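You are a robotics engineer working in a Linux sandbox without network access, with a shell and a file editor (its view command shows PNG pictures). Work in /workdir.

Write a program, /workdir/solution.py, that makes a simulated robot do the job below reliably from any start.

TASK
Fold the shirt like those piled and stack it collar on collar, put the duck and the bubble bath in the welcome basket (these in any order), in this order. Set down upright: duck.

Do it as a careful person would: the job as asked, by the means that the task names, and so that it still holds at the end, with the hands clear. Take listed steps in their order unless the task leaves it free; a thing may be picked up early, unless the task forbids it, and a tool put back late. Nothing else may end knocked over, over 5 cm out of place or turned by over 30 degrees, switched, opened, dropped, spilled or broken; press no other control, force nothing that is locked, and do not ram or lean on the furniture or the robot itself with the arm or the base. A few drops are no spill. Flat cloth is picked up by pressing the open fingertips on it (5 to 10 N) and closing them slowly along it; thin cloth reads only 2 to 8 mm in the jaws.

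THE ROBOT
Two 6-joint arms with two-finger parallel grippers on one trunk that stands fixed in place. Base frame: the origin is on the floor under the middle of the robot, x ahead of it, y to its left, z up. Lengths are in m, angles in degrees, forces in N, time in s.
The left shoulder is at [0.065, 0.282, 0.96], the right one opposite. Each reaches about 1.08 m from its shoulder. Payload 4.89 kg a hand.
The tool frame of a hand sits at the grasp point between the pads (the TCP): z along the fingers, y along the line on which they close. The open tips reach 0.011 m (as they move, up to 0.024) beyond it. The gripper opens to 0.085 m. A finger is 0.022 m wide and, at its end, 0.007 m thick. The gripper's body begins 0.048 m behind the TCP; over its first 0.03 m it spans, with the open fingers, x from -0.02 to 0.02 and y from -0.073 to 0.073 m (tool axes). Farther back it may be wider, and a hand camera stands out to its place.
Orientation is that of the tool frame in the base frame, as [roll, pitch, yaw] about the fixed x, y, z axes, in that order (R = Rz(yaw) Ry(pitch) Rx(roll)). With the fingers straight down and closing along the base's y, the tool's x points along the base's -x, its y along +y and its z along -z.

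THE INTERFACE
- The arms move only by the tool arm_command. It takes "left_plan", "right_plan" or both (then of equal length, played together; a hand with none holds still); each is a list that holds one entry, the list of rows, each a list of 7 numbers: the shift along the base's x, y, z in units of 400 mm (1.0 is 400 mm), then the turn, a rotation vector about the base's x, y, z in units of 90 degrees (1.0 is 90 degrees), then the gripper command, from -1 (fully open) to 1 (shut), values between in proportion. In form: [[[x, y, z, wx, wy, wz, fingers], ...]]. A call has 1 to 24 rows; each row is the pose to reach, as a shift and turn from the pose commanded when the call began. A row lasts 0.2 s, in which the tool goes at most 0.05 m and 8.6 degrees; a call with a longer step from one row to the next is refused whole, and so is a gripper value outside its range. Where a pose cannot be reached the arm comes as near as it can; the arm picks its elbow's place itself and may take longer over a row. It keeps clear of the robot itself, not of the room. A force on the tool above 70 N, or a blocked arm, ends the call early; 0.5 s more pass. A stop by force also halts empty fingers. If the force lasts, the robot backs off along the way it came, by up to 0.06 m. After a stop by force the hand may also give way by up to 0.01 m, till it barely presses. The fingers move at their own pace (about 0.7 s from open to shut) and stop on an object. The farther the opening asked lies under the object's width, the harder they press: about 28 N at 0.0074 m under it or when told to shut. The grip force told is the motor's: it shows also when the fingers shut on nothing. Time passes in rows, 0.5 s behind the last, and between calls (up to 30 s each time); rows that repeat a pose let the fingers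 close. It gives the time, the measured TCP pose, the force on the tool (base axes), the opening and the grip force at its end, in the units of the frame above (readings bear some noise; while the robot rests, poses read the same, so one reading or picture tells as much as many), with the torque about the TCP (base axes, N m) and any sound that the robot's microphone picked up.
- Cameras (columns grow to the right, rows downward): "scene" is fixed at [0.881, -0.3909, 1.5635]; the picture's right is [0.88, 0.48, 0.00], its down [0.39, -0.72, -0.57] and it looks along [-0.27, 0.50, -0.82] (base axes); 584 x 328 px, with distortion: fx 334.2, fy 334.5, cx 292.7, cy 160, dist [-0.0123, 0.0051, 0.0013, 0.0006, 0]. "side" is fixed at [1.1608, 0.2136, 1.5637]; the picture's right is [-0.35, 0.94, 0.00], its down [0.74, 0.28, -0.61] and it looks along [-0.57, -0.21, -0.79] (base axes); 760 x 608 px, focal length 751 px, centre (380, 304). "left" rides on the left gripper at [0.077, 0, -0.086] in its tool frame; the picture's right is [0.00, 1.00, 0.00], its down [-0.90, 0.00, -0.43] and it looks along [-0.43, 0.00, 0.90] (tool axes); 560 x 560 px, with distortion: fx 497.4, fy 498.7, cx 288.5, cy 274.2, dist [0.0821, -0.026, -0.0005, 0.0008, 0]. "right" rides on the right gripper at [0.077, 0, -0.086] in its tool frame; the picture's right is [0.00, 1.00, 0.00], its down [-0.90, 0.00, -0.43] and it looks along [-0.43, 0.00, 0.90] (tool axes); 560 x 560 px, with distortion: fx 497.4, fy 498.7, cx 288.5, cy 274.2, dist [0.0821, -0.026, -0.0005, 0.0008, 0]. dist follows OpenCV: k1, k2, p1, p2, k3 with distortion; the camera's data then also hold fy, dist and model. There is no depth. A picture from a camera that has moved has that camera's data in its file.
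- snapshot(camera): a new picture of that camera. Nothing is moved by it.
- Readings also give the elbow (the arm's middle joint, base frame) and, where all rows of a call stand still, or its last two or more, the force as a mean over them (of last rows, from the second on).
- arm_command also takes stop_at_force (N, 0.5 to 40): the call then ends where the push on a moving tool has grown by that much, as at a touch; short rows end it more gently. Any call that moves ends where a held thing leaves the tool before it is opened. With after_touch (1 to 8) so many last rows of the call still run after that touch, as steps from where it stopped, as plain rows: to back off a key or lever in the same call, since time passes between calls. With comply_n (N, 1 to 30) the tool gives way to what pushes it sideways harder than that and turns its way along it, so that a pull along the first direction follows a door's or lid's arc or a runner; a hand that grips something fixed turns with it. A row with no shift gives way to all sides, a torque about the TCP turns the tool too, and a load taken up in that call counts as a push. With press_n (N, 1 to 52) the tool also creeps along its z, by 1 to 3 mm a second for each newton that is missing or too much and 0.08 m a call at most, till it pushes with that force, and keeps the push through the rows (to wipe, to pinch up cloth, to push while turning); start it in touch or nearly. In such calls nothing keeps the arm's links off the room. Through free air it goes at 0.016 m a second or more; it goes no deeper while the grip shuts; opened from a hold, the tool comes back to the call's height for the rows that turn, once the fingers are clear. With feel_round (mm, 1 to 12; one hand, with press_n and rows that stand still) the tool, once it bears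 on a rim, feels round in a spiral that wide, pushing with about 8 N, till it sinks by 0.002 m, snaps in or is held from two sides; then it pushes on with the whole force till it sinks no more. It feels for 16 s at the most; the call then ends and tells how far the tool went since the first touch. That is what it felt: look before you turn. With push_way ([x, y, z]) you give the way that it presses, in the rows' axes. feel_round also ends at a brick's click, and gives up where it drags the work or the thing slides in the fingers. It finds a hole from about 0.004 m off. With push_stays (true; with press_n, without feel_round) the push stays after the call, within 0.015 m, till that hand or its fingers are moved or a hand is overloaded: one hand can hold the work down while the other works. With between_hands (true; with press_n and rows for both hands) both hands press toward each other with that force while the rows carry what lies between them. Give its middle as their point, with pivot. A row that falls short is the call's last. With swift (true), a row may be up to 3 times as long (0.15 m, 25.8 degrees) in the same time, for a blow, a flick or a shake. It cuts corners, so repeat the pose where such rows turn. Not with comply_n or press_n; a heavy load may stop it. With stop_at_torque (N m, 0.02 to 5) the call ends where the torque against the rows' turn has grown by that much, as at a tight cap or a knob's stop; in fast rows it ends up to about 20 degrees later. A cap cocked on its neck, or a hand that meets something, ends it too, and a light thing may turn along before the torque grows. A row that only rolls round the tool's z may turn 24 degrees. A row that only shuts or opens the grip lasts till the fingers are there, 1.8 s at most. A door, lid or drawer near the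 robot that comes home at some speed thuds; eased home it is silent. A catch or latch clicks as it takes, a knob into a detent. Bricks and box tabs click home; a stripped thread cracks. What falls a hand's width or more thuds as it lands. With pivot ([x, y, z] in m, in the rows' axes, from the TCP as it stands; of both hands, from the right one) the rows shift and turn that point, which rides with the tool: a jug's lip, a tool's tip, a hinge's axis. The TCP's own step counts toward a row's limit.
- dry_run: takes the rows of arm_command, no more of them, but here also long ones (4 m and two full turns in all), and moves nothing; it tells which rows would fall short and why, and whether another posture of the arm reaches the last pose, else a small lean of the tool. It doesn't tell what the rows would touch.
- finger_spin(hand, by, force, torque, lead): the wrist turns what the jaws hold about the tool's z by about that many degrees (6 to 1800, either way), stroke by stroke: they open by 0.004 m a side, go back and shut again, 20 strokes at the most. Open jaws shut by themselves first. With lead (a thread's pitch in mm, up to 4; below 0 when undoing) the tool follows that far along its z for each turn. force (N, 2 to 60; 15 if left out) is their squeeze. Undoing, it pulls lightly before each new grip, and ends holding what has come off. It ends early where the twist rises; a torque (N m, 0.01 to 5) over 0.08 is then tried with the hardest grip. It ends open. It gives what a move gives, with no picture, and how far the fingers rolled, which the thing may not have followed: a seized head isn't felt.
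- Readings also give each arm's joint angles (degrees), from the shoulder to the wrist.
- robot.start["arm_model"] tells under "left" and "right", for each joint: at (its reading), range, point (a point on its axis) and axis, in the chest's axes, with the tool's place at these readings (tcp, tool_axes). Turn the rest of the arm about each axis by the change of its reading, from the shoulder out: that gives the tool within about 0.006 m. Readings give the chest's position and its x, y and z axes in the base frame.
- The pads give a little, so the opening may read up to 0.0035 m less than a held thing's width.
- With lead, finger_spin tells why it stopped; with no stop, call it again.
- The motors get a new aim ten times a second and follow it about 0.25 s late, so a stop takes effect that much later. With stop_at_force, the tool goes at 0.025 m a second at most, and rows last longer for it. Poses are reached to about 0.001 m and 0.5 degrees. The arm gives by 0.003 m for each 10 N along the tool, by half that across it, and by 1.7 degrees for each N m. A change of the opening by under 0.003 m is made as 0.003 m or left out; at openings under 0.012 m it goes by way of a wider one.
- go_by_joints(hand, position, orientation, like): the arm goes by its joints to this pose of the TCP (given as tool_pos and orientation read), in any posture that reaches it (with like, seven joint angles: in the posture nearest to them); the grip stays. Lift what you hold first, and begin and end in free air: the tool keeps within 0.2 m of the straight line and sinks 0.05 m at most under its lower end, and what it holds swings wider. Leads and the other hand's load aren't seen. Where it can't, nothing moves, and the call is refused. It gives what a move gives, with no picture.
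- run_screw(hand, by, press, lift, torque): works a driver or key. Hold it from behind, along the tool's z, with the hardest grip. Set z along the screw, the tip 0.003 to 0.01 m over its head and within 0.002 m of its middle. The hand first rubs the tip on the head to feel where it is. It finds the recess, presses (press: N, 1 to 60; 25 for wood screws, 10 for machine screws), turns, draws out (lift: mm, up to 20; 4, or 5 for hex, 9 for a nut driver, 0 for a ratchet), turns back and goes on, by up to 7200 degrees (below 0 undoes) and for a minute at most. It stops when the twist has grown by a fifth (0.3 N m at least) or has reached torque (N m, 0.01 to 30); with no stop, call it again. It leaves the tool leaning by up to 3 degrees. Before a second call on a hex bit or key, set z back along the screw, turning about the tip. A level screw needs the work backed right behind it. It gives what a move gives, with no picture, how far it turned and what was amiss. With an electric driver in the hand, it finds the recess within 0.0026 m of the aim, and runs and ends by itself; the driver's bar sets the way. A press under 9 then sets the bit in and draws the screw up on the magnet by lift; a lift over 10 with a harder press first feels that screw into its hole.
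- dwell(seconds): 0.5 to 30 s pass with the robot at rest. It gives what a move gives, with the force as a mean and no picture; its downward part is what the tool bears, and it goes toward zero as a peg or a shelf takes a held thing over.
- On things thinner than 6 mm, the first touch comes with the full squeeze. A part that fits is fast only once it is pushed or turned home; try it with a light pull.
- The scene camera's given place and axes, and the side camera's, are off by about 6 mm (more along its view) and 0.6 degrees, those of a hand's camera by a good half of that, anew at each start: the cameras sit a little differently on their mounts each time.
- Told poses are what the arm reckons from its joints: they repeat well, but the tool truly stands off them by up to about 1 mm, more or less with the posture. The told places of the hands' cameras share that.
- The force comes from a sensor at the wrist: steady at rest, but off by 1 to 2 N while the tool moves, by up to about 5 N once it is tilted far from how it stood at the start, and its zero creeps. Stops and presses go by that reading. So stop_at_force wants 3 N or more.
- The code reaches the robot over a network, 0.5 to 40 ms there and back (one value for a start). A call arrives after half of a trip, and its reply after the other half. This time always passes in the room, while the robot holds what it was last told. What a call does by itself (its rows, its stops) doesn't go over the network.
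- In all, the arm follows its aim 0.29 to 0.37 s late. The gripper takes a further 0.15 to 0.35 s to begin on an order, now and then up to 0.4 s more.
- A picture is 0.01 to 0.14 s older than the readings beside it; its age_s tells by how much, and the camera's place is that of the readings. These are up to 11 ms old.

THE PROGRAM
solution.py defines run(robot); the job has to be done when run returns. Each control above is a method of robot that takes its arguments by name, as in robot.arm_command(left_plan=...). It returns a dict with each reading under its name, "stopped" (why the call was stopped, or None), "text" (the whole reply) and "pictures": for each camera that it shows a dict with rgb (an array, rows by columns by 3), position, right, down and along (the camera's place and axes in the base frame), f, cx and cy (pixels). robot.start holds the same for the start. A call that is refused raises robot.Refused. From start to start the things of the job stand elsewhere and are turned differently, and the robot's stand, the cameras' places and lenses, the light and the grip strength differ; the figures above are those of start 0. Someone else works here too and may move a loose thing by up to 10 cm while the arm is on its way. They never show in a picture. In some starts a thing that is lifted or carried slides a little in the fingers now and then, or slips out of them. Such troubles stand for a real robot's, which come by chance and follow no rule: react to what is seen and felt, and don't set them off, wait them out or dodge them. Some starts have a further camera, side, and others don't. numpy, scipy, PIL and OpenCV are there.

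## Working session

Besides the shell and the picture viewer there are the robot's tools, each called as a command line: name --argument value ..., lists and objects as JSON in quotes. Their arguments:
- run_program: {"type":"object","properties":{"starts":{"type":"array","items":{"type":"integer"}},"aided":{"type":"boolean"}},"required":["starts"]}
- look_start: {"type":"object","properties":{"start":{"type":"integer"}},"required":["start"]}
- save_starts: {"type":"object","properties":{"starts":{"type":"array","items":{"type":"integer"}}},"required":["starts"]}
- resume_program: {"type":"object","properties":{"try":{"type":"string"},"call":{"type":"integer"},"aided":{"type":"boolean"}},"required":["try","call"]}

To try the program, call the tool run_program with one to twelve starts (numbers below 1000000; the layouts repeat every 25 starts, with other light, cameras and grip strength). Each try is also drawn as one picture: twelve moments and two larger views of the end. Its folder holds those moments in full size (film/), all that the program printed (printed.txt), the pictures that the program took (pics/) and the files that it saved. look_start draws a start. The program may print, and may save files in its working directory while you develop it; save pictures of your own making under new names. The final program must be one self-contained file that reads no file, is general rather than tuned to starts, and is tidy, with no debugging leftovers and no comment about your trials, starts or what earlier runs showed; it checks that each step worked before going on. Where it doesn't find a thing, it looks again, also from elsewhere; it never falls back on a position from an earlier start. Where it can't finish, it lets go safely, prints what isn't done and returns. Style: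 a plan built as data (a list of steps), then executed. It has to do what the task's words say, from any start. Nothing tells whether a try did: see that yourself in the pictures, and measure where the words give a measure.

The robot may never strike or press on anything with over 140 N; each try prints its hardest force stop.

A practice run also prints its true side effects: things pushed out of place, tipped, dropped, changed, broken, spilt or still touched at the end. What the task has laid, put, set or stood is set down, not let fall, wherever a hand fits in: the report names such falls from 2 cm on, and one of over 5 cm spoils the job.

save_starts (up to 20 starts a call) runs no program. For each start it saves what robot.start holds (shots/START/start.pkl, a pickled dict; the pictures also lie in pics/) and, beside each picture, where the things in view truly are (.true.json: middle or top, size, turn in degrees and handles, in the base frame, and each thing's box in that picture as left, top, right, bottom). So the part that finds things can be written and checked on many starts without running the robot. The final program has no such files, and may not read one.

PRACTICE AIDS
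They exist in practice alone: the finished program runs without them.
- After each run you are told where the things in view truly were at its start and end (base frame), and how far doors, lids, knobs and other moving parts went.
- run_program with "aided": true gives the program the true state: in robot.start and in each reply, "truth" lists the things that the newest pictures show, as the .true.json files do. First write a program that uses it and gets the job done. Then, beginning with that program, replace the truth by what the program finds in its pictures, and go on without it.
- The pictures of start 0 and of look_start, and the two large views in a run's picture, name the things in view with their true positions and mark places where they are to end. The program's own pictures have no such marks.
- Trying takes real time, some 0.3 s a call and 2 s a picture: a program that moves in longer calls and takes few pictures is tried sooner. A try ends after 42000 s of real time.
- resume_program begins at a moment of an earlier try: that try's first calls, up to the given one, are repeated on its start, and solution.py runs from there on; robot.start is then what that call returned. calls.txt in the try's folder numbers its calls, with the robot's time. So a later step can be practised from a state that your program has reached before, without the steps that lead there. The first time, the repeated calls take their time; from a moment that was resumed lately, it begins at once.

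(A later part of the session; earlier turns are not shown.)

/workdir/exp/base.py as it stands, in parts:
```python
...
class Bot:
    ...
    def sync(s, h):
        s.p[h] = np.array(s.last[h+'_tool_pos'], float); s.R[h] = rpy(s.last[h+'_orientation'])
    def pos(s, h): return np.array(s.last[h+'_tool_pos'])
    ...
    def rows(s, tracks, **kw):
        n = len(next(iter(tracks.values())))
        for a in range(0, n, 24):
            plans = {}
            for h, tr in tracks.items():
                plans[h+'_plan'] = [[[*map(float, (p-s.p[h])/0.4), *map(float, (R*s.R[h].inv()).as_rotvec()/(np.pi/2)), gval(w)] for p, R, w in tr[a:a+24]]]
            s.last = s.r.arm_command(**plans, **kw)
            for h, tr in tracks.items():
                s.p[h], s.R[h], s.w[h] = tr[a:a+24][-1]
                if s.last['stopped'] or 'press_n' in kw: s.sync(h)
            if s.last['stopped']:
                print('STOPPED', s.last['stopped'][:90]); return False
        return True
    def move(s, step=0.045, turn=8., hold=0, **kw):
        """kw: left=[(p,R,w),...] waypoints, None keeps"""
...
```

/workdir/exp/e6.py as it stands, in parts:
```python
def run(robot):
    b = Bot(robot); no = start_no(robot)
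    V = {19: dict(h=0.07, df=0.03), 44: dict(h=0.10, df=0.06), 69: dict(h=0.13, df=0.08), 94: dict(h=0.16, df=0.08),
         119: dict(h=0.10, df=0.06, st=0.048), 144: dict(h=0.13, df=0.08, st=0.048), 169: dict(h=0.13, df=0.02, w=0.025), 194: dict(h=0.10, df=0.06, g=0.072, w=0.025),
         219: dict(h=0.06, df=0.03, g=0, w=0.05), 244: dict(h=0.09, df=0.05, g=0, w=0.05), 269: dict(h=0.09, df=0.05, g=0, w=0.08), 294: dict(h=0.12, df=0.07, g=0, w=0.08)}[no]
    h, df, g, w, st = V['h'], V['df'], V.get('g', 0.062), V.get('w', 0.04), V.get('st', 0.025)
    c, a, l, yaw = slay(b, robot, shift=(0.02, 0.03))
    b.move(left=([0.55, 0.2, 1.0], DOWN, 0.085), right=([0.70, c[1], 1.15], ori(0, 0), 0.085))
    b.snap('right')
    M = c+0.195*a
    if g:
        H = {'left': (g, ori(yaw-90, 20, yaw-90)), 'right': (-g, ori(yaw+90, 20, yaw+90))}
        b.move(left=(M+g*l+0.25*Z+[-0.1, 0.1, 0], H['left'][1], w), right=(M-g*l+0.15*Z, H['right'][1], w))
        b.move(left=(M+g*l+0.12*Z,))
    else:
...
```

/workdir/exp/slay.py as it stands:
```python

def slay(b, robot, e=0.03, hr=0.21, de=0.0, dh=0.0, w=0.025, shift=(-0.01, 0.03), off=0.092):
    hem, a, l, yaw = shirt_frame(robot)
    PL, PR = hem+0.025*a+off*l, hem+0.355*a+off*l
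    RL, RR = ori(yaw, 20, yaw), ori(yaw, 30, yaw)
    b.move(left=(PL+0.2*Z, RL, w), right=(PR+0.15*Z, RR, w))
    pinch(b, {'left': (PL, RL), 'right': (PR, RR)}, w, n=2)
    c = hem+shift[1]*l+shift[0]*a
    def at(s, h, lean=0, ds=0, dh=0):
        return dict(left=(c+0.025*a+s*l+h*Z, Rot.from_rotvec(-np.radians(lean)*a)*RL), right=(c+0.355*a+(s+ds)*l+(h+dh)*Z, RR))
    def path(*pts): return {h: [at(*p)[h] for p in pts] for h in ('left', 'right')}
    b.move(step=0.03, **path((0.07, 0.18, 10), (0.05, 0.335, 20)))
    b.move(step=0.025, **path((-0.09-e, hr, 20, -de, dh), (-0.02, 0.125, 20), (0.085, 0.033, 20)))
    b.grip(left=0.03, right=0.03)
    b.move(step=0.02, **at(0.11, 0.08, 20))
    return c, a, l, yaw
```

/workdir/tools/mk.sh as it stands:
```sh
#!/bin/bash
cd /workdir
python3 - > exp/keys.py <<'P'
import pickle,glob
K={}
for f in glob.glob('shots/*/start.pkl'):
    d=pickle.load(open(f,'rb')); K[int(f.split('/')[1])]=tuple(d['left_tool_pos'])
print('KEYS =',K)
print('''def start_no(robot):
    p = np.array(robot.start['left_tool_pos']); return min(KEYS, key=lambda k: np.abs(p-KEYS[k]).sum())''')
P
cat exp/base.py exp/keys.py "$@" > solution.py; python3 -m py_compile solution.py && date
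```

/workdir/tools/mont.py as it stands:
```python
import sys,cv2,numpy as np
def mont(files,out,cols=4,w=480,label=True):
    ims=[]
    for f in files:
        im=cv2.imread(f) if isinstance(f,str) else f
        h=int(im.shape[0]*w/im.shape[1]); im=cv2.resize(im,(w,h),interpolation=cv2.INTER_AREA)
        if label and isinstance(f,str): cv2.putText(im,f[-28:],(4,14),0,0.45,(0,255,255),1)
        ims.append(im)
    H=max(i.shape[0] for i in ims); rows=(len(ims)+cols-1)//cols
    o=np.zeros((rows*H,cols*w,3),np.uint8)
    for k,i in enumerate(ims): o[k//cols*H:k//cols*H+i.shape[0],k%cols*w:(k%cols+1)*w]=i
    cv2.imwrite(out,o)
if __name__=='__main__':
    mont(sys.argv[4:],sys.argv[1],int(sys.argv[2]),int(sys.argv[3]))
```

run_program --starts '[19,44,69,94,119,144,169,194,219,244,269,294]' --aided true

```text
start 19: the program ran to its end; ended at 61 s after 29 calls; force stops 1, the hardest at 89 N; side effects: sleep shirt on the floor; picture: runs/010_start19/film.png
truly, at the start (base frame, m): blue sleep shirt middle [0.845, -0.185, 0.742], its own corners (two of the hem, then the upper outer ends) [[0.635, -0.041, 0.742], [0.645, -0.342, 0.743], [0.954, -0.411, 0.743], [0.938, 0.049, 0.743]], the middle of its top edge [1.025, -0.179, 0.742], 100% lying open; duck middle [0.694, 0.272, 0.767], turned 102.0 degrees; welcome basket top [0.85, 0.215, 0.747], turned 0.0 degrees; bubble bath middle [0.656, 0.198, 0.786], turned 6.0 degrees; welcome basket middle [0.85, 0.215, 0.775], turned 0.0 degrees
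truly, at the end (base frame, m): blue sleep shirt middle [0.605, -0.111, 0.026], its own corners (two of the hem, then the upper outer ends) [[0.662, -0.184, 0.002], [0.668, -0.07, 0.002], [0.718, -0.106, 0.009], [0.603, -0.083, 0.006]], the middle of its top edge [0.558, -0.027, 0.012], 22% lying open; duck middle [0.694, 0.272, 0.767], turned 102.0 degrees; welcome basket top [0.85, 0.215, 0.747], turned 0.0 degrees; bubble bath middle [0.656, 0.198, 0.786], turned 6.0 degrees; welcome basket middle [0.85, 0.215, 0.775], turned 0.0 degrees
STOPPED stopped in row 4 (left hand): the force on the tool changed by as much as was asked; the c
STOPPED stopped in row 4 (right hand): the force on the tool changed by as much as was asked; the 
w [0.0035, 0.0045]
STOPPED stopped in row 21 (right hand): the force on the tool passed its limit at 89 N (the readin
STOPPED stopped in row 4 (left hand): the force on the tool changed by as much as was asked; the c
STOPPED stopped in row 5 (right hand): the force on the tool changed by as much as was asked; the 
w [0.0061, 0.0]

start 44: the program ran to its end; ended at 61 s after 29 calls; force stops 1, the hardest at 88 N; side effects: none; picture: runs/010_start44/film.png
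truly, at the start (base frame, m): blue sleep shirt middle [0.845, -0.185, 0.742], its own corners (two of the hem, then the upper outer ends) [[0.635, -0.041, 0.742], [0.645, -0.342, 0.743], [0.954, -0.411, 0.743], [0.938, 0.049, 0.743]], the middle of its top edge [1.025, -0.179, 0.742], 100% lying open; duck middle [0.694, 0.272, 0.767], turned 102.0 degrees; welcome basket top [0.85, 0.215, 0.747], turned 0.0 degrees; bubble bath middle [0.656, 0.198, 0.786], turned 6.0 degrees; welcome basket middle [0.85, 0.215, 0.775], turned 0.0 degrees
truly, at the end (base frame, m): blue sleep shirt middle [0.722, -0.112, 0.756], its own corners (two of the hem, then the upper outer ends) [[0.621, -0.128, 0.746], [0.61, -0.083, 0.741], [0.769, -0.119, 0.741], [0.777, -0.116, 0.746]], the middle of its top edge [0.856, -0.116, 0.75], 25% lying open; duck middle [0.694, 0.272, 0.767], turned 102.0 degrees; welcome basket top [0.85, 0.215, 0.747], turned 0.0 degrees; bubble bath middle [0.656, 0.198, 0.786], turned 6.0 degrees; welcome basket middle [0.85, 0.215, 0.775], turned 0.0 degrees
STOPPED stopped in row 4 (left hand): the force on the tool changed by as much as was asked; the c
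STOPPED stopped in row 5 (right hand): the force on the tool changed by as much as was asked; the 
w [0.0036, 0.0039]
STOPPED stopped in row 21 (right hand): the force on the tool passed its limit at 88 N (the readin
STOPPED stopped in row 4 (left hand): the force on the tool changed by as much as was asked; the c
STOPPED stopped in row 5 (right hand): the force on the tool changed by as much as was asked; the 
w [0.0081, 0.0]
STOPPED stopped in row 3 (left hand): the held thing left the tool; the commanded pose is now the

start 69: the program ran to its end; ended at 54 s after 29 calls; force stops 2, the hardest at 86 N; side effects: none; picture: runs/010_start69/film.png
truly, at the start (base frame, m): blue sleep shirt middle [0.845, -0.185, 0.742], its own corners (two of the hem, then the upper outer ends) [[0.635, -0.041, 0.742], [0.645, -0.342, 0.743], [0.954, -0.411, 0.743], [0.938, 0.049, 0.743]], the middle of its top edge [1.025, -0.179, 0.742], 100% lying open; duck middle [0.694, 0.272, 0.767], turned 102.0 degrees; welcome basket top [0.85, 0.215, 0.747], turned 0.0 degrees; bubble bath middle [0.656, 0.198, 0.786], turned 6.0 degrees; welcome basket middle [0.85, 0.215, 0.775], turned 0.0 degrees
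truly, at the end (base frame, m): blue sleep shirt middle [0.748, -0.12, 0.757], its own corners (two of the hem, then the upper outer ends) [[0.656, -0.147, 0.747], [0.647, -0.102, 0.741], [0.81, -0.117, 0.741], [0.795, -0.103, 0.749]], the middle of its top edge [0.877, -0.098, 0.75], 23% lying open; duck middle [0.694, 0.272, 0.767], turned 102.0 degrees; welcome basket top [0.85, 0.215, 0.747], turned 0.0 degrees; bubble bath middle [0.656, 0.198, 0.786], turned 6.0 degrees; welcome basket middle [0.85, 0.215, 0.775], turned 0.0 degrees
STOPPED stopped in row 4 (left hand): the force on the tool changed by as much as was asked; the c
STOPPED stopped in row 5 (right hand): the force on the tool changed by as much as was asked; the 
w [0.0031, 0.0036]
STOPPED stopped in row 21 (right hand): the force on the tool passed its limit at 86 N (the readin
STOPPED stopped in row 4 (left hand): the force on the tool changed by as much as was asked; the c
STOPPED stopped in row 5 (right hand): the force on the tool changed by as much as was asked; the 
STOPPED stopped in row 3 (right hand): the held thing left the tool; the commanded pose is now the
w [0.0187, 0.0209]
STOPPED stopped in row 1 (right hand): the force on the tool passed its limit at 73 N (the reading

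start 94: the program ran to its end; ended at 57 s after 29 calls; force stops 2, the hardest at 87 N; side effects: none; picture: runs/010_start94/film.png
truly, at the start (base frame, m): blue sleep shirt middle [0.845, -0.185, 0.742], its own corners (two of the hem, then the upper outer ends) [[0.635, -0.041, 0.742], [0.645, -0.342, 0.743], [0.954, -0.411, 0.743], [0.938, 0.049, 0.743]], the middle of its top edge [1.025, -0.179, 0.742], 100% lying open; duck middle [0.694, 0.272, 0.767], turned 102.0 degrees; welcome basket top [0.85, 0.215, 0.747], turned 0.0 degrees; bubble bath middle [0.656, 0.198, 0.786], turned 6.0 degrees; welcome basket middle [0.85, 0.215, 0.775], turned 0.0 degrees
truly, at the end (base frame, m): blue sleep shirt middle [0.759, -0.11, 0.758], its own corners (two of the hem, then the upper outer ends) [[0.685, -0.126, 0.746], [0.666, -0.08, 0.742], [0.823, -0.09, 0.741], [0.807, -0.114, 0.748]], the middle of its top edge [0.883, -0.127, 0.751], 23% lying open; duck middle [0.694, 0.272, 0.767], turned 102.0 degrees; welcome basket top [0.85, 0.215, 0.747], turned 0.0 degrees; bubble bath middle [0.656, 0.198, 0.786], turned 6.0 degrees; welcome basket middle [0.85, 0.215, 0.775], turned 0.0 degrees
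STOPPED stopped in row 4 (left hand): the force on the tool changed by as much as was asked; the c
STOPPED stopped in row 5 (right hand): the force on the tool changed by as much as was asked; the 
w [0.0042, 0.0042]
STOPPED stopped in row 21 (right hand): the force on the tool passed its limit at 86 N (the readin
STOPPED stopped in row 4 (left hand): the force on the tool changed by as much as was asked; the c
STOPPED stopped in row 5 (right hand): the force on the tool changed by as much as was asked; the 
w [0.0076, 0.0]
STOPPED stopped in row 12 (left hand): the force on the tool passed its limit at 87 N (the reading

start 119: the program ran to its end; ended at 56 s after 26 calls; force stops 1, the hardest at 90 N; side effects: none; picture: runs/010_start119/film.png
truly, at the start (base frame, m): blue sleep shirt middle [0.845, -0.185, 0.742], its own corners (two of the hem, then the upper outer ends) [[0.635, -0.041, 0.742], [0.645, -0.342, 0.743], [0.954, -0.411, 0.743], [0.938, 0.049, 0.743]], the middle of its top edge [1.025, -0.179, 0.742], 100% lying open; duck middle [0.694, 0.272, 0.767], turned 102.0 degrees; welcome basket top [0.85, 0.215, 0.747], turned 0.0 degrees; bubble bath middle [0.656, 0.198, 0.786], turned 6.0 degrees; welcome basket middle [0.85, 0.215, 0.775], turned 0.0 degrees
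truly, at the end (base frame, m): blue sleep shirt middle [0.882, -0.11, 0.752], its own corners (two of the hem, then the upper outer ends) [[0.72, -0.096, 0.746], [0.71, -0.058, 0.742], [0.949, -0.128, 0.741], [0.961, -0.122, 0.746]], the middle of its top edge [1.042, -0.155, 0.749], 33% lying open; duck middle [0.694, 0.272, 0.767], turned 102.0 degrees; welcome basket top [0.85, 0.215, 0.747], turned 0.0 degrees; bubble bath middle [0.656, 0.198, 0.786], turned 6.0 degrees; welcome basket middle [0.85, 0.215, 0.775], turned 0.0 degrees
STOPPED stopped in row 4 (left hand): the force on the tool changed by as much as was asked; the c
STOPPED stopped in row 4 (right hand): the force on the tool changed by as much as was asked; the 
w [0.004, 0.0032]
STOPPED stopped in row 21 (right hand): the force on the tool passed its limit at 90 N (the readin
STOPPED stopped in row 4 (left hand): the force on the tool changed by as much as was asked; the c
STOPPED stopped in row 5 (right hand): the force on the tool changed by as much as was asked; the 
w [0.0067, 0.0]

start 144: the program ran to its end; ended at 56 s after 26 calls; force stops 1, the hardest at 87 N; side effects: none; picture: runs/010_start144/film.png
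truly, at the start (base frame, m): blue sleep shirt middle [0.845, -0.185, 0.742], its own corners (two of the hem, then the upper outer ends) [[0.635, -0.041, 0.742], [0.645, -0.342, 0.743], [0.954, -0.411, 0.743], [0.938, 0.049, 0.743]], the middle of its top edge [1.025, -0.179, 0.742], 100% lying open; duck middle [0.694, 0.272, 0.767], turned 102.0 degrees; welcome basket top [0.85, 0.215, 0.747], turned 0.0 degrees; bubble bath middle [0.656, 0.198, 0.786], turned 6.0 degrees; welcome basket middle [0.85, 0.215, 0.775], turned 0.0 degrees
truly, at the end (base frame, m): blue sleep shirt middle [0.882, -0.111, 0.755], its own corners (two of the hem, then the upper outer ends) [[0.734, -0.115, 0.746], [0.726, -0.065, 0.742], [0.936, -0.123, 0.741], [0.952, -0.111, 0.746]], the middle of its top edge [1.035, -0.145, 0.742], 31% lying open; duck middle [0.694, 0.272, 0.767], turned 102.0 degrees; welcome basket top [0.85, 0.215, 0.747], turned 0.0 degrees; bubble bath middle [0.656, 0.198, 0.786], turned 6.0 degrees; welcome basket middle [0.85, 0.215, 0.775], turned 0.0 degrees
STOPPED stopped in row 4 (left hand): the force on the tool changed by as much as was asked; the c
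STOPPED stopped in row 4 (right hand): the force on the tool changed by as much as was asked; the 
w [0.0048, 0.0039]
STOPPED stopped in row 21 (right hand): the force on the tool passed its limit at 87 N (the readin
STOPPED stopped in row 4 (left hand): the force on the tool changed by as much as was asked; the c
STOPPED stopped in row 5 (right hand): the force on the tool changed by as much as was asked; the 
w [0.0084, 0.0]

start 169: the program ran to its end; ended at 55 s after 29 calls; force stops 1, the hardest at 86 N; side effects: none; picture: runs/010_start169/film.png
truly, at the start (base frame, m): blue sleep shirt middle [0.845, -0.185, 0.742], its own corners (two of the hem, then the upper outer ends) [[0.635, -0.041, 0.742], [0.645, -0.342, 0.743], [0.954, -0.411, 0.743], [0.938, 0.049, 0.743]], the middle of its top edge [1.025, -0.179, 0.742], 100% lying open; duck middle [0.694, 0.272, 0.767], turned 102.0 degrees; welcome basket top [0.85, 0.215, 0.747], turned 0.0 degrees; bubble bath middle [0.656, 0.198, 0.786], turned 6.0 degrees; welcome basket middle [0.85, 0.215, 0.775], turned 0.0 degrees
truly, at the end (base frame, m): blue sleep shirt middle [0.714, -0.113, 0.759], its own corners (two of the hem, then the upper outer ends) [[0.668, -0.139, 0.745], [0.618, -0.164, 0.742], [0.781, -0.135, 0.741], [0.752, -0.133, 0.749]], the middle of its top edge [0.797, -0.16, 0.746], 27% lying open; duck middle [0.694, 0.272, 0.767], turned 102.0 degrees; welcome basket top [0.85, 0.215, 0.747], turned 0.0 degrees; bubble bath middle [0.656, 0.198, 0.786], turned 6.0 degrees; welcome basket middle [0.85, 0.215, 0.775], turned 0.0 degrees
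STOPPED stopped in row 5 (left hand): the force on the tool changed by as much as was asked; the c
STOPPED stopped in row 4 (right hand): the force on the tool changed by as much as was asked; the 
w [0.0024, 0.0028]
STOPPED stopped in row 21 (right hand): the force on the tool passed its limit at 86 N (the readin
STOPPED stopped in row 4 (left hand): the force on the tool changed by as much as was asked; the c
STOPPED stopped in row 4 (right hand): the force on the tool changed by as much as was asked; the 
w [0.0043, 0.0]

start 194: the program ran to its end; ended at 63 s after 29 calls; force stops 1, the hardest at 92 N; side effects: none; picture: runs/010_start194/film.png
truly, at the start (base frame, m): blue sleep shirt middle [0.845, -0.185, 0.742], its own corners (two of the hem, then the upper outer ends) [[0.635, -0.041, 0.742], [0.645, -0.342, 0.743], [0.954, -0.411, 0.743], [0.938, 0.049, 0.743]], the middle of its top edge [1.025, -0.179, 0.742], 100% lying open; duck middle [0.694, 0.272, 0.767], turned 102.0 degrees; welcome basket top [0.85, 0.215, 0.747], turned 0.0 degrees; bubble bath middle [0.656, 0.198, 0.786], turned 6.0 degrees
truly, at the end (base frame, m): blue sleep shirt middle [0.722, -0.095, 0.755], its own corners (two of the hem, then the upper outer ends) [[0.601, -0.087, 0.746], [0.605, -0.043, 0.742], [0.789, -0.093, 0.741], [0.781, -0.07, 0.749]], the middle of its top edge [0.87, -0.064, 0.751], 29% lying open; duck middle [0.694, 0.272, 0.767], turned 102.0 degrees; welcome basket top [0.85, 0.215, 0.747], turned 0.0 degrees; bubble bath middle [0.656, 0.198, 0.786], turned 6.0 degrees; welcome basket middle [0.85, 0.215, 0.775], turned 0.0 degrees
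STOPPED stopped in row 4 (left hand): the force on the tool changed by as much as was asked; the c
STOPPED stopped in row 4 (right hand): the force on the tool changed by as much as was asked; the 
w [0.0032, 0.0038]
STOPPED stopped in row 21 (right hand): the force on the tool passed its limit at 92 N (the readin
STOPPED stopped in row 5 (left hand): the force on the tool changed by as much as was asked; the c
STOPPED stopped in row 5 (right hand): the force on the tool changed by as much as was asked; the 
w [0.0021, 0.0]

start 219: the program ran to its end; ended at 52 s after 26 calls; force stops 1, the hardest at 86 N; side effects: sleep shirt on the floor; picture: runs/010_start219/film.png
truly, at the start (base frame, m): blue sleep shirt middle [0.845, -0.185, 0.742], its own corners (two of the hem, then the upper outer ends) [[0.635, -0.041, 0.742], [0.645, -0.342, 0.743], [0.954, -0.411, 0.743], [0.938, 0.049, 0.743]], the middle of its top edge [1.025, -0.179, 0.742], 100% lying open; duck middle [0.694, 0.272, 0.767], turned 102.0 degrees; welcome basket top [0.85, 0.215, 0.747], turned 0.0 degrees; bubble bath middle [0.656, 0.198, 0.786], turned 6.0 degrees; folded blue sleep shirt middle [0.768, -0.507, 0.77], turned -88.0 degrees; folded blue sleep shirt middle [0.775, -0.513, 0.75], turned -91.0 degrees; welcome basket middle [0.85, 0.215, 0.775], turned 0.0 degrees
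truly, at the end (base frame, m): blue sleep shirt middle [0.582, -0.062, 0.024], its own corners (two of the hem, then the upper outer ends) [[0.613, -0.1, 0.002], [0.641, -0.087, 0.002], [0.723, -0.009, 0.004], [0.595, -0.045, 0.037]], the middle of its top edge [0.594, 0.02, 0.011], 27% lying open; duck middle [0.694, 0.272, 0.767], turned 102.0 degrees; welcome basket top [0.85, 0.215, 0.747], turned 0.0 degrees; bubble bath middle [0.656, 0.198, 0.786], turned 6.0 degrees; welcome basket middle [0.85, 0.215, 0.775], turned 0.0 degrees
STOPPED stopped in row 4 (left hand): the force on the tool changed by as much as was asked; the c
STOPPED stopped in row 4 (right hand): the force on the tool changed by as much as was asked; the 
w [0.0038, 0.0035]
STOPPED stopped in row 21 (right hand): the force on the tool passed its limit at 86 N (the readin
STOPPED stopped in row 5 (right hand): the force on the tool changed by as much as was asked; the 
w [0.0066]

start 244: the program ran to its end; ended at 56 s after 26 calls; force stops 1, the hardest at 93 N; side effects: none; picture: runs/010_start244/film.png
truly, at the start (base frame, m): blue sleep shirt middle [0.845, -0.185, 0.742], its own corners (two of the hem, then the upper outer ends) [[0.635, -0.041, 0.742], [0.645, -0.342, 0.743], [0.954, -0.411, 0.743], [0.938, 0.049, 0.743]], the middle of its top edge [1.025, -0.179, 0.742], 100% lying open; duck middle [0.694, 0.272, 0.767], turned 102.0 degrees; welcome basket top [0.85, 0.215, 0.747], turned 0.0 degrees; bubble bath middle [0.656, 0.198, 0.786], turned 6.0 degrees; welcome basket middle [0.85, 0.215, 0.775], turned 0.0 degrees
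truly, at the end (base frame, m): blue sleep shirt middle [0.668, -0.134, 0.759], its own corners (two of the hem, then the upper outer ends) [[0.599, -0.159, 0.746], [0.583, -0.122, 0.735], [0.743, -0.099, 0.741], [0.704, -0.143, 0.749]], the middle of its top edge [0.773, -0.199, 0.742], 24% lying open; duck middle [0.694, 0.272, 0.767], turned 102.0 degrees; welcome basket top [0.85, 0.215, 0.747], turned 0.0 degrees; bubble bath middle [0.656, 0.198, 0.786], turned 6.0 degrees; welcome basket middle [0.85, 0.215, 0.775], turned 0.0 degrees
STOPPED stopped in row 4 (left hand): the force on the tool changed by as much as was asked; the c
STOPPED stopped in row 5 (right hand): the force on the tool changed by as much as was asked; the 
w [0.0031, 0.0031]
STOPPED stopped in row 21 (right hand): the force on the tool passed its limit at 93 N (the readin
STOPPED stopped in row 5 (right hand): the force on the tool changed by as much as was asked; the 
w [0.0059]

start 269: the program ran to its end; ended at 56 s after 26 calls; force stops 1, the hardest at 89 N; side effects: none; picture: runs/010_start269/film.png
truly, at the start (base frame, m): blue sleep shirt middle [0.845, -0.185, 0.742], its own corners (two of the hem, then the upper outer ends) [[0.635, -0.041, 0.742], [0.645, -0.342, 0.743], [0.954, -0.411, 0.743], [0.938, 0.049, 0.743]], the middle of its top edge [1.025, -0.179, 0.742], 100% lying open; duck middle [0.694, 0.272, 0.767], turned 102.0 degrees; welcome basket top [0.85, 0.215, 0.747], turned 0.0 degrees; bubble bath middle [0.656, 0.198, 0.786], turned 6.0 degrees
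truly, at the end (base frame, m): blue sleep shirt middle [0.663, -0.137, 0.76], its own corners (two of the hem, then the upper outer ends) [[0.638, -0.172, 0.745], [0.611, -0.147, 0.742], [0.718, -0.115, 0.741], [0.698, -0.149, 0.763]], the middle of its top edge [0.762, -0.202, 0.75], 22% lying open; duck middle [0.694, 0.272, 0.767], turned 102.0 degrees; welcome basket top [0.85, 0.215, 0.747], turned 0.0 degrees; bubble bath middle [0.656, 0.198, 0.786], turned 6.0 degrees; welcome basket middle [0.85, 0.215, 0.775], turned 0.0 degrees
STOPPED stopped in row 4 (left hand): the force on the tool changed by as much as was asked; the c
STOPPED stopped in row 4 (right hand): the force on the tool changed by as much as was asked; the 
w [0.0032, 0.0015]
STOPPED stopped in row 21 (right hand): the force on the tool passed its limit at 89 N (the readin
STOPPED stopped in row 6 (right hand): the force on the tool changed by as much as was asked; the 
w [0.008]

start 294: the program ran to its end; ended at 52 s after 26 calls; force stops 1, the hardest at 83 N; side effects: none; picture: runs/010_start294/film.png
truly, at the start (base frame, m): blue sleep shirt middle [0.845, -0.185, 0.742], its own corners (two of the hem, then the upper outer ends) [[0.635, -0.041, 0.742], [0.645, -0.342, 0.743], [0.954, -0.411, 0.743], [0.938, 0.049, 0.743]], the middle of its top edge [1.025, -0.179, 0.742], 100% lying open; duck middle [0.694, 0.272, 0.767], turned 102.0 degrees; welcome basket top [0.85, 0.215, 0.747], turned 0.0 degrees; bubble bath middle [0.656, 0.198, 0.786], turned 6.0 degrees; welcome basket middle [0.85, 0.215, 0.775], turned 0.0 degrees
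truly, at the end (base frame, m): blue sleep shirt middle [0.708, -0.141, 0.759], its own corners (two of the hem, then the upper outer ends) [[0.701, -0.168, 0.745], [0.68, -0.127, 0.742], [0.735, -0.148, 0.768], [0.739, -0.137, 0.774]], the middle of its top edge [0.812, -0.18, 0.746], 21% lying open; duck middle [0.694, 0.272, 0.767], turned 102.0 degrees; welcome basket top [0.85, 0.215, 0.747], turned 0.0 degrees; bubble bath middle [0.656, 0.198, 0.786], turned 6.0 degrees; welcome basket middle [0.85, 0.215, 0.775], turned 0.0 degrees
STOPPED stopped in row 4 (left hand): the force on the tool changed by as much as was asked; the c
STOPPED stopped in row 4 (right hand): the force on the tool changed by as much as was asked; the 
w [0.0032, 0.0041]
STOPPED stopped in row 21 (right hand): the force on the tool passed its limit at 83 N (the readin
STOPPED stopped in row 6 (right hand): the force on the tool changed by as much as was asked; the 
w [0.0077]
```

```bash
cd /workdir; ls runs/010_start194 runs/010_start194/film runs/010_start194/pics; cat runs/010_start194/calls.txt | head -12
```

```text
runs/010_start194:
calls.txt
film
film.png
pics
printed.txt
solution.py

runs/010_start194/film:
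00_0s.png
01_6s.png
02_17s.png
03_25s.png
04_31s.png
05_37s.png
06_48s.png
07_49s.png
08_56s.png
09_63s.png
10_63s.png
11_63s.png

runs/010_start194/pics:
000_left.json
000_left.png
000_right.json
000_right.png
000_scene.json
000_scene.png
000_side.json
000_side.png
015_right.json
015_right.png
025_side.json
025_side.png
026_scene.json
026_scene.png
028_side.json
028_side.png
035_side.json
035_side.png
036_scene.json
036_scene.png
037_right.json
037_right.png
1 3.8 s arm_command
2 6.2 s arm_command
3 7.6 s arm_command
4 9.0 s arm_command
5 17.3 s arm_command
6 19.9 s arm_command
7 24.7 s arm_command
8 27.1 s arm_command
9 28.6 s arm_command
10 31.4 s arm_command
11 31.5 s snapshot
12 34.5 s arm_command
```

View /workdir/runs/010_start194/film.png

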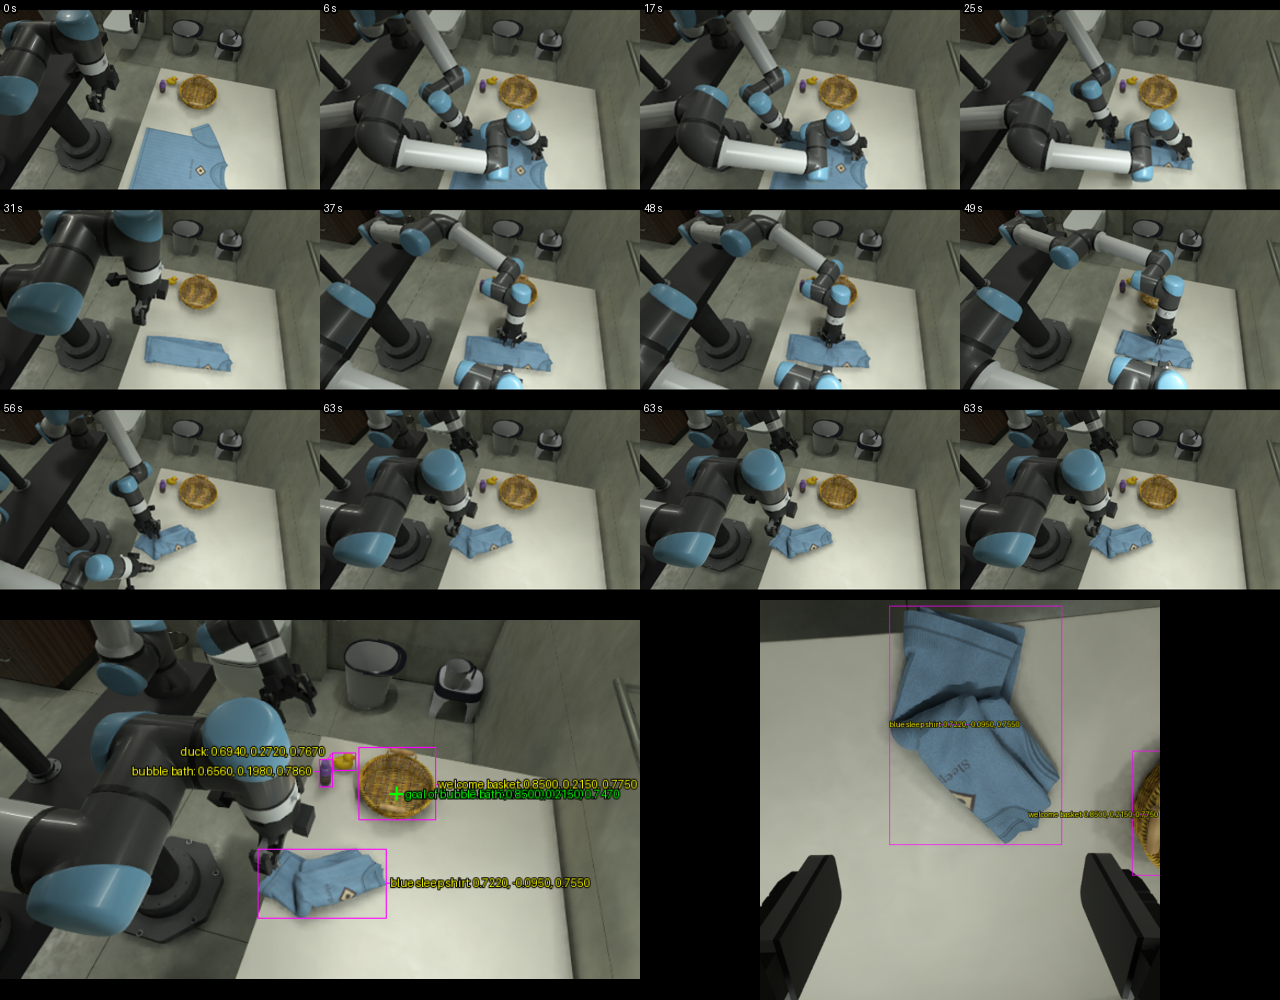

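```bash
cd /workdir; python3 - <<'E'
s=open('exp/base.py').read()
s=s.replace("""                if s.last['stopped'] or 'press_n' in kw: s.sync(h)
            if s.last['stopped']:
                print('STOPPED', s.last['stopped'][:90]); return False""","""                if s.last['stopped'] or 'press_n' in kw: s.sync(h)
                elif np.linalg.norm(s.pos(h)-s.p[h]) > 0.006: print('SHORT', h, np.round(s.pos(h)-s.p[h], 3)); s.sync(h)
            if s.last['stopped']:
                if 'as was asked' not in s.last['stopped']: print('STOPPED', s.last['time_s'], s.last['stopped'][11:80])
                return False""")
open('exp/base.py','w').write(s)
E
sed -i 's/shift=(0.02, 0.03)/shift=(-0.01, 0.03)/' exp/e6.py; diff <(sed -n '/^def pinch/,/^def [a-oq-z]/p' runs/006_start18/solution.py) <(sed -n '/^def pinch/,/^def [a-oq-z]/p' exp/common.py); tools/mk.sh exp/common.py exp/slay.py exp/e6.py
```

```text
5,6c5,6
<         b.move(step=0.005, stop_at_force=4, **{h: (p+0.005*Z,)}); b.say('touch', [h])
<     b.rows({h: [(b.p[h], b.R[h], w)]*2+[(b.p[h], b.R[h], w*(1-(i+1)/n)) for i in range(n)] for h in spots}, press_n=7, push_way=[0, 0, -1]); b.say('closed')
---
>         b.move(step=0.005, stop_at_force=4, **{h: (p+0.005*Z,)})
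>     b.rows({h: [(b.p[h], b.R[h], w)]*2+[(b.p[h], b.R[h], w*(1-(i+1)/n)) for i in range(n)] for h in spots}, press_n=7, push_way=[0, 0, -1]); print('w', [b.last[h+'_width'] for h in spots])
8,9c8
< 
< def run(robot):
---
> def about(axis, deg): return Rot.from_rotvec(np.radians(deg)*np.asarray(axis, float))
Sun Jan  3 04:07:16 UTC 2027
```

run_program --starts '[19,44,69,94,119,144,169,194,219,244,269,294]' --aided true

```text
start 19: the program ran to its end; ended at 55 s after 29 calls; force stops 0; side effects: sleep shirt on the floor; picture: runs/011_start19/film.png
truly, at the start (base frame, m): blue sleep shirt middle [0.845, -0.185, 0.742], its own corners (two of the hem, then the upper outer ends) [[0.635, -0.041, 0.742], [0.645, -0.342, 0.743], [0.954, -0.411, 0.743], [0.938, 0.049, 0.743]], the middle of its top edge [1.025, -0.179, 0.742], 100% lying open; duck middle [0.694, 0.272, 0.767], turned 102.0 degrees; welcome basket top [0.85, 0.215, 0.747], turned 0.0 degrees; bubble bath middle [0.656, 0.198, 0.786], turned 6.0 degrees; welcome basket middle [0.85, 0.215, 0.775], turned 0.0 degrees
truly, at the end (base frame, m): blue sleep shirt middle [0.604, -0.142, 0.019], its own corners (two of the hem, then the upper outer ends) [[0.579, -0.131, 0.001], [0.584, -0.132, 0.002], [0.733, -0.177, 0.005], [0.69, -0.097, 0.001]], the middle of its top edge [0.665, -0.133, 0.002], 28% lying open; duck middle [0.694, 0.272, 0.767], turned 102.0 degrees; welcome basket top [0.85, 0.215, 0.747], turned 0.0 degrees; bubble bath middle [0.656, 0.198, 0.786], turned 6.0 degrees; welcome basket middle [0.85, 0.215, 0.775], turned 0.0 degrees
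w [0.0045, 0.0045]
SHORT right [-0.     0.001 -0.006]
w [0.0064, 0.0056]

start 44: the program ran to its end; ended at 58 s after 29 calls; force stops 0; side effects: none; picture: runs/011_start44/film.png
truly, at the start (base frame, m): blue sleep shirt middle [0.845, -0.185, 0.742], its own corners (two of the hem, then the upper outer ends) [[0.635, -0.041, 0.742], [0.645, -0.342, 0.743], [0.954, -0.411, 0.743], [0.938, 0.049, 0.743]], the middle of its top edge [1.025, -0.179, 0.742], 100% lying open; duck middle [0.694, 0.272, 0.767], turned 102.0 degrees; welcome basket top [0.85, 0.215, 0.747], turned 0.0 degrees; bubble bath middle [0.656, 0.198, 0.786], turned 6.0 degrees; welcome basket middle [0.85, 0.215, 0.775], turned 0.0 degrees
truly, at the end (base frame, m): blue sleep shirt middle [0.66, -0.156, 0.755], its own corners (two of the hem, then the upper outer ends) [[0.615, -0.137, 0.741], [0.618, -0.198, 0.741], [0.694, -0.124, 0.743], [0.701, -0.18, 0.747]], the middle of its top edge [0.77, -0.155, 0.742], 28% lying open; duck middle [0.694, 0.272, 0.767], turned 102.0 degrees; welcome basket top [0.85, 0.215, 0.747], turned 0.0 degrees; bubble bath middle [0.656, 0.198, 0.786], turned 6.0 degrees; welcome basket middle [0.85, 0.215, 0.775], turned 0.0 degrees
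w [0.0036, 0.0039]
w [0.0067, 0.0064]
SHORT left [ 0.086  0.004 -0.006]
SHORT right [ 0.089  0.003 -0.003]

start 69: the program ran to its end; ended at 55 s after 29 calls; force stops 0; side effects: none; picture: runs/011_start69/film.png
truly, at the start (base frame, m): blue sleep shirt middle [0.845, -0.185, 0.742], its own corners (two of the hem, then the upper outer ends) [[0.635, -0.041, 0.742], [0.645, -0.342, 0.743], [0.954, -0.411, 0.743], [0.938, 0.049, 0.743]], the middle of its top edge [1.025, -0.179, 0.742], 100% lying open; duck middle [0.694, 0.272, 0.767], turned 102.0 degrees; welcome basket top [0.85, 0.215, 0.747], turned 0.0 degrees; bubble bath middle [0.656, 0.198, 0.786], turned 6.0 degrees; welcome basket middle [0.85, 0.215, 0.775], turned 0.0 degrees
truly, at the end (base frame, m): blue sleep shirt middle [0.713, -0.156, 0.756], its own corners (two of the hem, then the upper outer ends) [[0.685, -0.148, 0.741], [0.708, -0.206, 0.741], [0.745, -0.119, 0.747], [0.754, -0.173, 0.756]], the middle of its top edge [0.815, -0.155, 0.742], 29% lying open; duck middle [0.694, 0.272, 0.767], turned 102.0 degrees; welcome basket top [0.85, 0.215, 0.747], turned 0.0 degrees; bubble bath middle [0.656, 0.198, 0.786], turned 6.0 degrees; welcome basket middle [0.85, 0.215, 0.775], turned 0.0 degrees
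w [0.0024, 0.0041]
w [0.0065, 0.006]
SHORT left [ 0.034  0.002 -0.027]
SHORT right [ 0.045  0.002 -0.017]

start 94: the program ran to its end; ended at 59 s after 29 calls; force stops 0; side effects: none; picture: runs/011_start94/film.png
truly, at the start (base frame, m): blue sleep shirt middle [0.845, -0.185, 0.742], its own corners (two of the hem, then the upper outer ends) [[0.635, -0.041, 0.742], [0.645, -0.342, 0.743], [0.954, -0.411, 0.743], [0.938, 0.049, 0.743]], the middle of its top edge [1.025, -0.179, 0.742], 100% lying open; duck middle [0.694, 0.272, 0.767], turned 102.0 degrees; welcome basket top [0.85, 0.215, 0.747], turned 0.0 degrees; bubble bath middle [0.656, 0.198, 0.786], turned 6.0 degrees; welcome basket middle [0.85, 0.215, 0.775], turned 0.0 degrees
truly, at the end (base frame, m): blue sleep shirt middle [0.746, -0.152, 0.756], its own corners (two of the hem, then the upper outer ends) [[0.732, -0.133, 0.741], [0.748, -0.188, 0.741], [0.787, -0.114, 0.747], [0.794, -0.162, 0.761]], the middle of its top edge [0.846, -0.152, 0.742], 28% lying open; duck middle [0.694, 0.272, 0.767], turned 102.0 degrees; welcome basket top [0.85, 0.215, 0.747], turned 0.0 degrees; bubble bath middle [0.656, 0.198, 0.786], turned 6.0 degrees; welcome basket middle [0.85, 0.215, 0.775], turned 0.0 degrees
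w [0.0042, 0.0042]
w [0.0068, 0.0068]
SHORT left [ 0.001  0.    -0.037]
SHORT right [ 0.015  0.001 -0.02 ]

start 119: the program ran to its end; ended at 52 s after 26 calls; force stops 0; side effects: none; picture: runs/011_start119/film.png
truly, at the start (base frame, m): blue sleep shirt middle [0.845, -0.185, 0.742], its own corners (two of the hem, then the upper outer ends) [[0.635, -0.041, 0.742], [0.645, -0.342, 0.743], [0.954, -0.411, 0.743], [0.938, 0.049, 0.743]], the middle of its top edge [1.025, -0.179, 0.742], 100% lying open; duck middle [0.694, 0.272, 0.767], turned 102.0 degrees; welcome basket top [0.85, 0.215, 0.747], turned 0.0 degrees; bubble bath middle [0.656, 0.198, 0.786], turned 6.0 degrees; welcome basket middle [0.85, 0.215, 0.775], turned 0.0 degrees
truly, at the end (base frame, m): blue sleep shirt middle [0.877, -0.151, 0.756], its own corners (two of the hem, then the upper outer ends) [[0.741, -0.123, 0.742], [0.751, -0.204, 0.741], [0.907, -0.122, 0.741], [0.925, -0.179, 0.745]], the middle of its top edge [1.004, -0.147, 0.742], 39% lying open; duck middle [0.694, 0.272, 0.767], turned 102.0 degrees; welcome basket top [0.85, 0.215, 0.747], turned 0.0 degrees; bubble bath middle [0.656, 0.198, 0.786], turned 6.0 degrees; welcome basket middle [0.85, 0.215, 0.775], turned 0.0 degrees
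w [0.004, 0.0032]
w [0.0061, 0.0051]
SHORT left [0.294 0.011 0.072]
SHORT right [0.298 0.01  0.076]

start 144: the program ran to its end; ended at 54 s after 26 calls; force stops 0; side effects: none; picture: runs/011_start144/film.png
truly, at the start (base frame, m): blue sleep shirt middle [0.845, -0.185, 0.742], its own corners (two of the hem, then the upper outer ends) [[0.635, -0.041, 0.742], [0.645, -0.342, 0.743], [0.954, -0.411, 0.743], [0.938, 0.049, 0.743]], the middle of its top edge [1.025, -0.179, 0.742], 100% lying open; duck middle [0.694, 0.272, 0.767], turned 102.0 degrees; welcome basket top [0.85, 0.215, 0.747], turned 0.0 degrees; bubble bath middle [0.656, 0.198, 0.786], turned 6.0 degrees; welcome basket middle [0.85, 0.215, 0.775], turned 0.0 degrees
truly, at the end (base frame, m): blue sleep shirt middle [0.887, -0.146, 0.757], its own corners (two of the hem, then the upper outer ends) [[0.764, -0.132, 0.742], [0.799, -0.225, 0.741], [0.907, -0.12, 0.741], [0.926, -0.175, 0.745]], the middle of its top edge [1.008, -0.148, 0.742], 36% lying open; duck middle [0.694, 0.272, 0.767], turned 102.0 degrees; welcome basket top [0.85, 0.215, 0.747], turned 0.0 degrees; bubble bath middle [0.656, 0.198, 0.786], turned 6.0 degrees; welcome basket middle [0.85, 0.215, 0.775], turned 0.0 degrees
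w [0.0045, 0.0036]
w [0.0059, 0.0053]
SHORT left [0.243 0.008 0.082]
SHORT right [0.269 0.009 0.106]

start 169: the program ran to its end; ended at 58 s after 29 calls; force stops 0; side effects: none; picture: runs/011_start169/film.png
truly, at the start (base frame, m): blue sleep shirt middle [0.845, -0.185, 0.742], its own corners (two of the hem, then the upper outer ends) [[0.635, -0.041, 0.742], [0.645, -0.342, 0.743], [0.954, -0.411, 0.743], [0.938, 0.049, 0.743]], the middle of its top edge [1.025, -0.179, 0.742], 100% lying open; duck middle [0.694, 0.272, 0.767], turned 102.0 degrees; welcome basket top [0.85, 0.215, 0.747], turned 0.0 degrees; bubble bath middle [0.656, 0.198, 0.786], turned 6.0 degrees; welcome basket middle [0.85, 0.215, 0.775], turned 0.0 degrees
truly, at the end (base frame, m): blue sleep shirt middle [0.668, -0.158, 0.755], its own corners (two of the hem, then the upper outer ends) [[0.648, -0.132, 0.742], [0.645, -0.199, 0.741], [0.729, -0.161, 0.741], [0.729, -0.159, 0.753]], the middle of its top edge [0.769, -0.162, 0.742], 31% lying open; duck middle [0.694, 0.272, 0.767], turned 102.0 degrees; welcome basket top [0.85, 0.215, 0.747], turned 0.0 degrees; bubble bath middle [0.656, 0.198, 0.786], turned 6.0 degrees; welcome basket middle [0.85, 0.215, 0.775], turned 0.0 degrees
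w [0.0032, 0.0036]
w [0.0032, 0.0036]

start 194: the program ran to its end; ended at 58 s after 29 calls; force stops 0; side effects: none; picture: runs/011_start194/film.png
truly, at the start (base frame, m): blue sleep shirt middle [0.845, -0.185, 0.742], its own corners (two of the hem, then the upper outer ends) [[0.635, -0.041, 0.742], [0.645, -0.342, 0.743], [0.954, -0.411, 0.743], [0.938, 0.049, 0.743]], the middle of its top edge [1.025, -0.179, 0.742], 100% lying open; duck middle [0.694, 0.272, 0.767], turned 102.0 degrees; welcome basket top [0.85, 0.215, 0.747], turned 0.0 degrees; bubble bath middle [0.656, 0.198, 0.786], turned 6.0 degrees
truly, at the end (base frame, m): blue sleep shirt middle [0.667, -0.158, 0.757], its own corners (two of the hem, then the upper outer ends) [[0.618, -0.156, 0.742], [0.63, -0.196, 0.741], [0.699, -0.111, 0.744], [0.702, -0.187, 0.757]], the middle of its top edge [0.773, -0.156, 0.742], 27% lying open; duck middle [0.694, 0.272, 0.767], turned 102.0 degrees; welcome basket top [0.85, 0.215, 0.747], turned 0.0 degrees; bubble bath middle [0.656, 0.198, 0.786], turned 6.0 degrees; welcome basket middle [0.85, 0.215, 0.775], turned 0.0 degrees
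w [0.0032, 0.0038]
w [0.0024, 0.0032]

start 219: the program ran to its end; ended at 51 s after 26 calls; force stops 0; side effects: sleep shirt on the floor; picture: runs/011_start219/film.png
truly, at the start (base frame, m): blue sleep shirt middle [0.845, -0.185, 0.742], its own corners (two of the hem, then the upper outer ends) [[0.635, -0.041, 0.742], [0.645, -0.342, 0.743], [0.954, -0.411, 0.743], [0.938, 0.049, 0.743]], the middle of its top edge [1.025, -0.179, 0.742], 100% lying open; duck middle [0.694, 0.272, 0.767], turned 102.0 degrees; welcome basket top [0.85, 0.215, 0.747], turned 0.0 degrees; bubble bath middle [0.656, 0.198, 0.786], turned 6.0 degrees; folded blue sleep shirt middle [0.768, -0.507, 0.77], turned -88.0 degrees; folded blue sleep shirt middle [0.775, -0.513, 0.75], turned -91.0 degrees; welcome basket middle [0.85, 0.215, 0.775], turned 0.0 degrees
truly, at the end (base frame, m): blue sleep shirt middle [0.595, -0.162, 0.019], its own corners (two of the hem, then the upper outer ends) [[0.625, -0.111, 0.002], [0.561, -0.159, 0.001], [0.7, -0.214, 0.006], [0.663, -0.165, 0.003]], the middle of its top edge [0.687, -0.179, 0.002], 25% lying open; duck middle [0.694, 0.272, 0.767], turned 102.0 degrees; welcome basket top [0.85, 0.215, 0.747], turned 0.0 degrees; bubble bath middle [0.656, 0.198, 0.786], turned 6.0 degrees; welcome basket middle [0.85, 0.215, 0.775], turned 0.0 degrees
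w [0.0038, 0.0032]
w [0.0053]

start 244: the program ran to its end; ended at 54 s after 26 calls; force stops 0; side effects: none; picture: runs/011_start244/film.png
truly, at the start (base frame, m): blue sleep shirt middle [0.845, -0.185, 0.742], its own corners (two of the hem, then the upper outer ends) [[0.635, -0.041, 0.742], [0.645, -0.342, 0.743], [0.954, -0.411, 0.743], [0.938, 0.049, 0.743]], the middle of its top edge [1.025, -0.179, 0.742], 100% lying open; duck middle [0.694, 0.272, 0.767], turned 102.0 degrees; welcome basket top [0.85, 0.215, 0.747], turned 0.0 degrees; bubble bath middle [0.656, 0.198, 0.786], turned 6.0 degrees; welcome basket middle [0.85, 0.215, 0.775], turned 0.0 degrees
truly, at the end (base frame, m): blue sleep shirt middle [0.633, -0.16, 0.752], its own corners (two of the hem, then the upper outer ends) [[0.591, -0.1, 0.68], [0.592, -0.188, 0.709], [0.675, -0.138, 0.741], [0.674, -0.194, 0.745]], the middle of its top edge [0.748, -0.181, 0.742], 27% lying open; duck middle [0.694, 0.272, 0.767], turned 102.0 degrees; welcome basket top [0.85, 0.215, 0.747], turned 0.0 degrees; bubble bath middle [0.656, 0.198, 0.786], turned 6.0 degrees; welcome basket middle [0.85, 0.215, 0.775], turned 0.0 degrees
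w [0.0031, 0.0031]
w [0.0045]

start 269: the program ran to its end; ended at 55 s after 26 calls; force stops 0; side effects: none; picture: runs/011_start269/film.png
truly, at the start (base frame, m): blue sleep shirt middle [0.845, -0.185, 0.742], its own corners (two of the hem, then the upper outer ends) [[0.635, -0.041, 0.742], [0.645, -0.342, 0.743], [0.954, -0.411, 0.743], [0.938, 0.049, 0.743]], the middle of its top edge [1.025, -0.179, 0.742], 100% lying open; duck middle [0.694, 0.272, 0.767], turned 102.0 degrees; welcome basket top [0.85, 0.215, 0.747], turned 0.0 degrees; bubble bath middle [0.656, 0.198, 0.786], turned 6.0 degrees
truly, at the end (base frame, m): blue sleep shirt middle [0.624, -0.162, 0.756], its own corners (two of the hem, then the upper outer ends) [[0.59, -0.126, 0.687], [0.609, -0.202, 0.741], [0.654, -0.12, 0.758], [0.659, -0.189, 0.764]], the middle of its top edge [0.724, -0.166, 0.742], 25% lying open; duck middle [0.694, 0.272, 0.767], turned 102.0 degrees; welcome basket top [0.85, 0.215, 0.747], turned 0.0 degrees; bubble bath middle [0.656, 0.198, 0.786], turned 6.0 degrees; welcome basket middle [0.85, 0.215, 0.775], turned 0.0 degrees
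w [0.0029, 0.0025]
w [0.0068]

start 294: the program ran to its end; ended at 50 s after 26 calls; force stops 0; side effects: none; picture: runs/011_start294/film.png
truly, at the start (base frame, m): blue sleep shirt middle [0.845, -0.185, 0.742], its own corners (two of the hem, then the upper outer ends) [[0.635, -0.041, 0.742], [0.645, -0.342, 0.743], [0.954, -0.411, 0.743], [0.938, 0.049, 0.743]], the middle of its top edge [1.025, -0.179, 0.742], 100% lying open; duck middle [0.694, 0.272, 0.767], turned 102.0 degrees; welcome basket top [0.85, 0.215, 0.747], turned 0.0 degrees; bubble bath middle [0.656, 0.198, 0.786], turned 6.0 degrees; welcome basket middle [0.85, 0.215, 0.775], turned 0.0 degrees
truly, at the end (base frame, m): blue sleep shirt middle [0.68, -0.157, 0.756], its own corners (two of the hem, then the upper outer ends) [[0.641, -0.104, 0.742], [0.682, -0.194, 0.741], [0.692, -0.113, 0.766], [0.705, -0.188, 0.764]], the middle of its top edge [0.776, -0.162, 0.742], 26% lying open; duck middle [0.694, 0.272, 0.767], turned 102.0 degrees; welcome basket top [0.85, 0.215, 0.747], turned 0.0 degrees; bubble bath middle [0.656, 0.198, 0.786], turned 6.0 degrees; welcome basket middle [0.85, 0.215, 0.775], turned 0.0 degrees
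w [0.0032, 0.0036]
w [0.0071]
```

```bash
cd /workdir; python3 tools/top.py 0.2 0.755 $(for s in 44 69 94 169 194 244 269 294; do echo runs/011_start$s; done); cp v/a.png v/b.png; python3 tools/top.py 0.25 0.745 $(for s in 19 44 69 94 119 144 169 194 219 244 269 294; do ls runs/011_start$s/pics/*right.png | sed -n 2p; done)
```

```text
011_start44 0.191x0.184 fill 0.88
011_start69 0.186x0.194 fill 0.85
011_start94 0.190x0.185 fill 0.85
011_start169 0.199x0.212 fill 0.82
011_start194 0.189x0.185 fill 0.83
011_start244 0.175x0.191 fill 0.86
011_start269 0.185x0.187 fill 0.78
011_start294 0.177x0.182 fill 0.85
011_start19 0.397x0.169 fill 0.93
011_start44 0.393x0.171 fill 0.94
011_start69 0.391x0.176 fill 0.93
011_start94 0.390x0.168 fill 0.93
011_start119 0.394x0.179 fill 0.92
011_start144 0.401x0.175 fill 0.93
011_start169 0.400x0.179 fill 0.93
011_start194 0.388x0.167 fill 0.93
011_start219 0.390x0.171 fill 0.94
011_start244 0.383x0.171 fill 0.94
011_start269 0.393x0.172 fill 0.94
011_start294 0.392x0.181 fill 0.94
```

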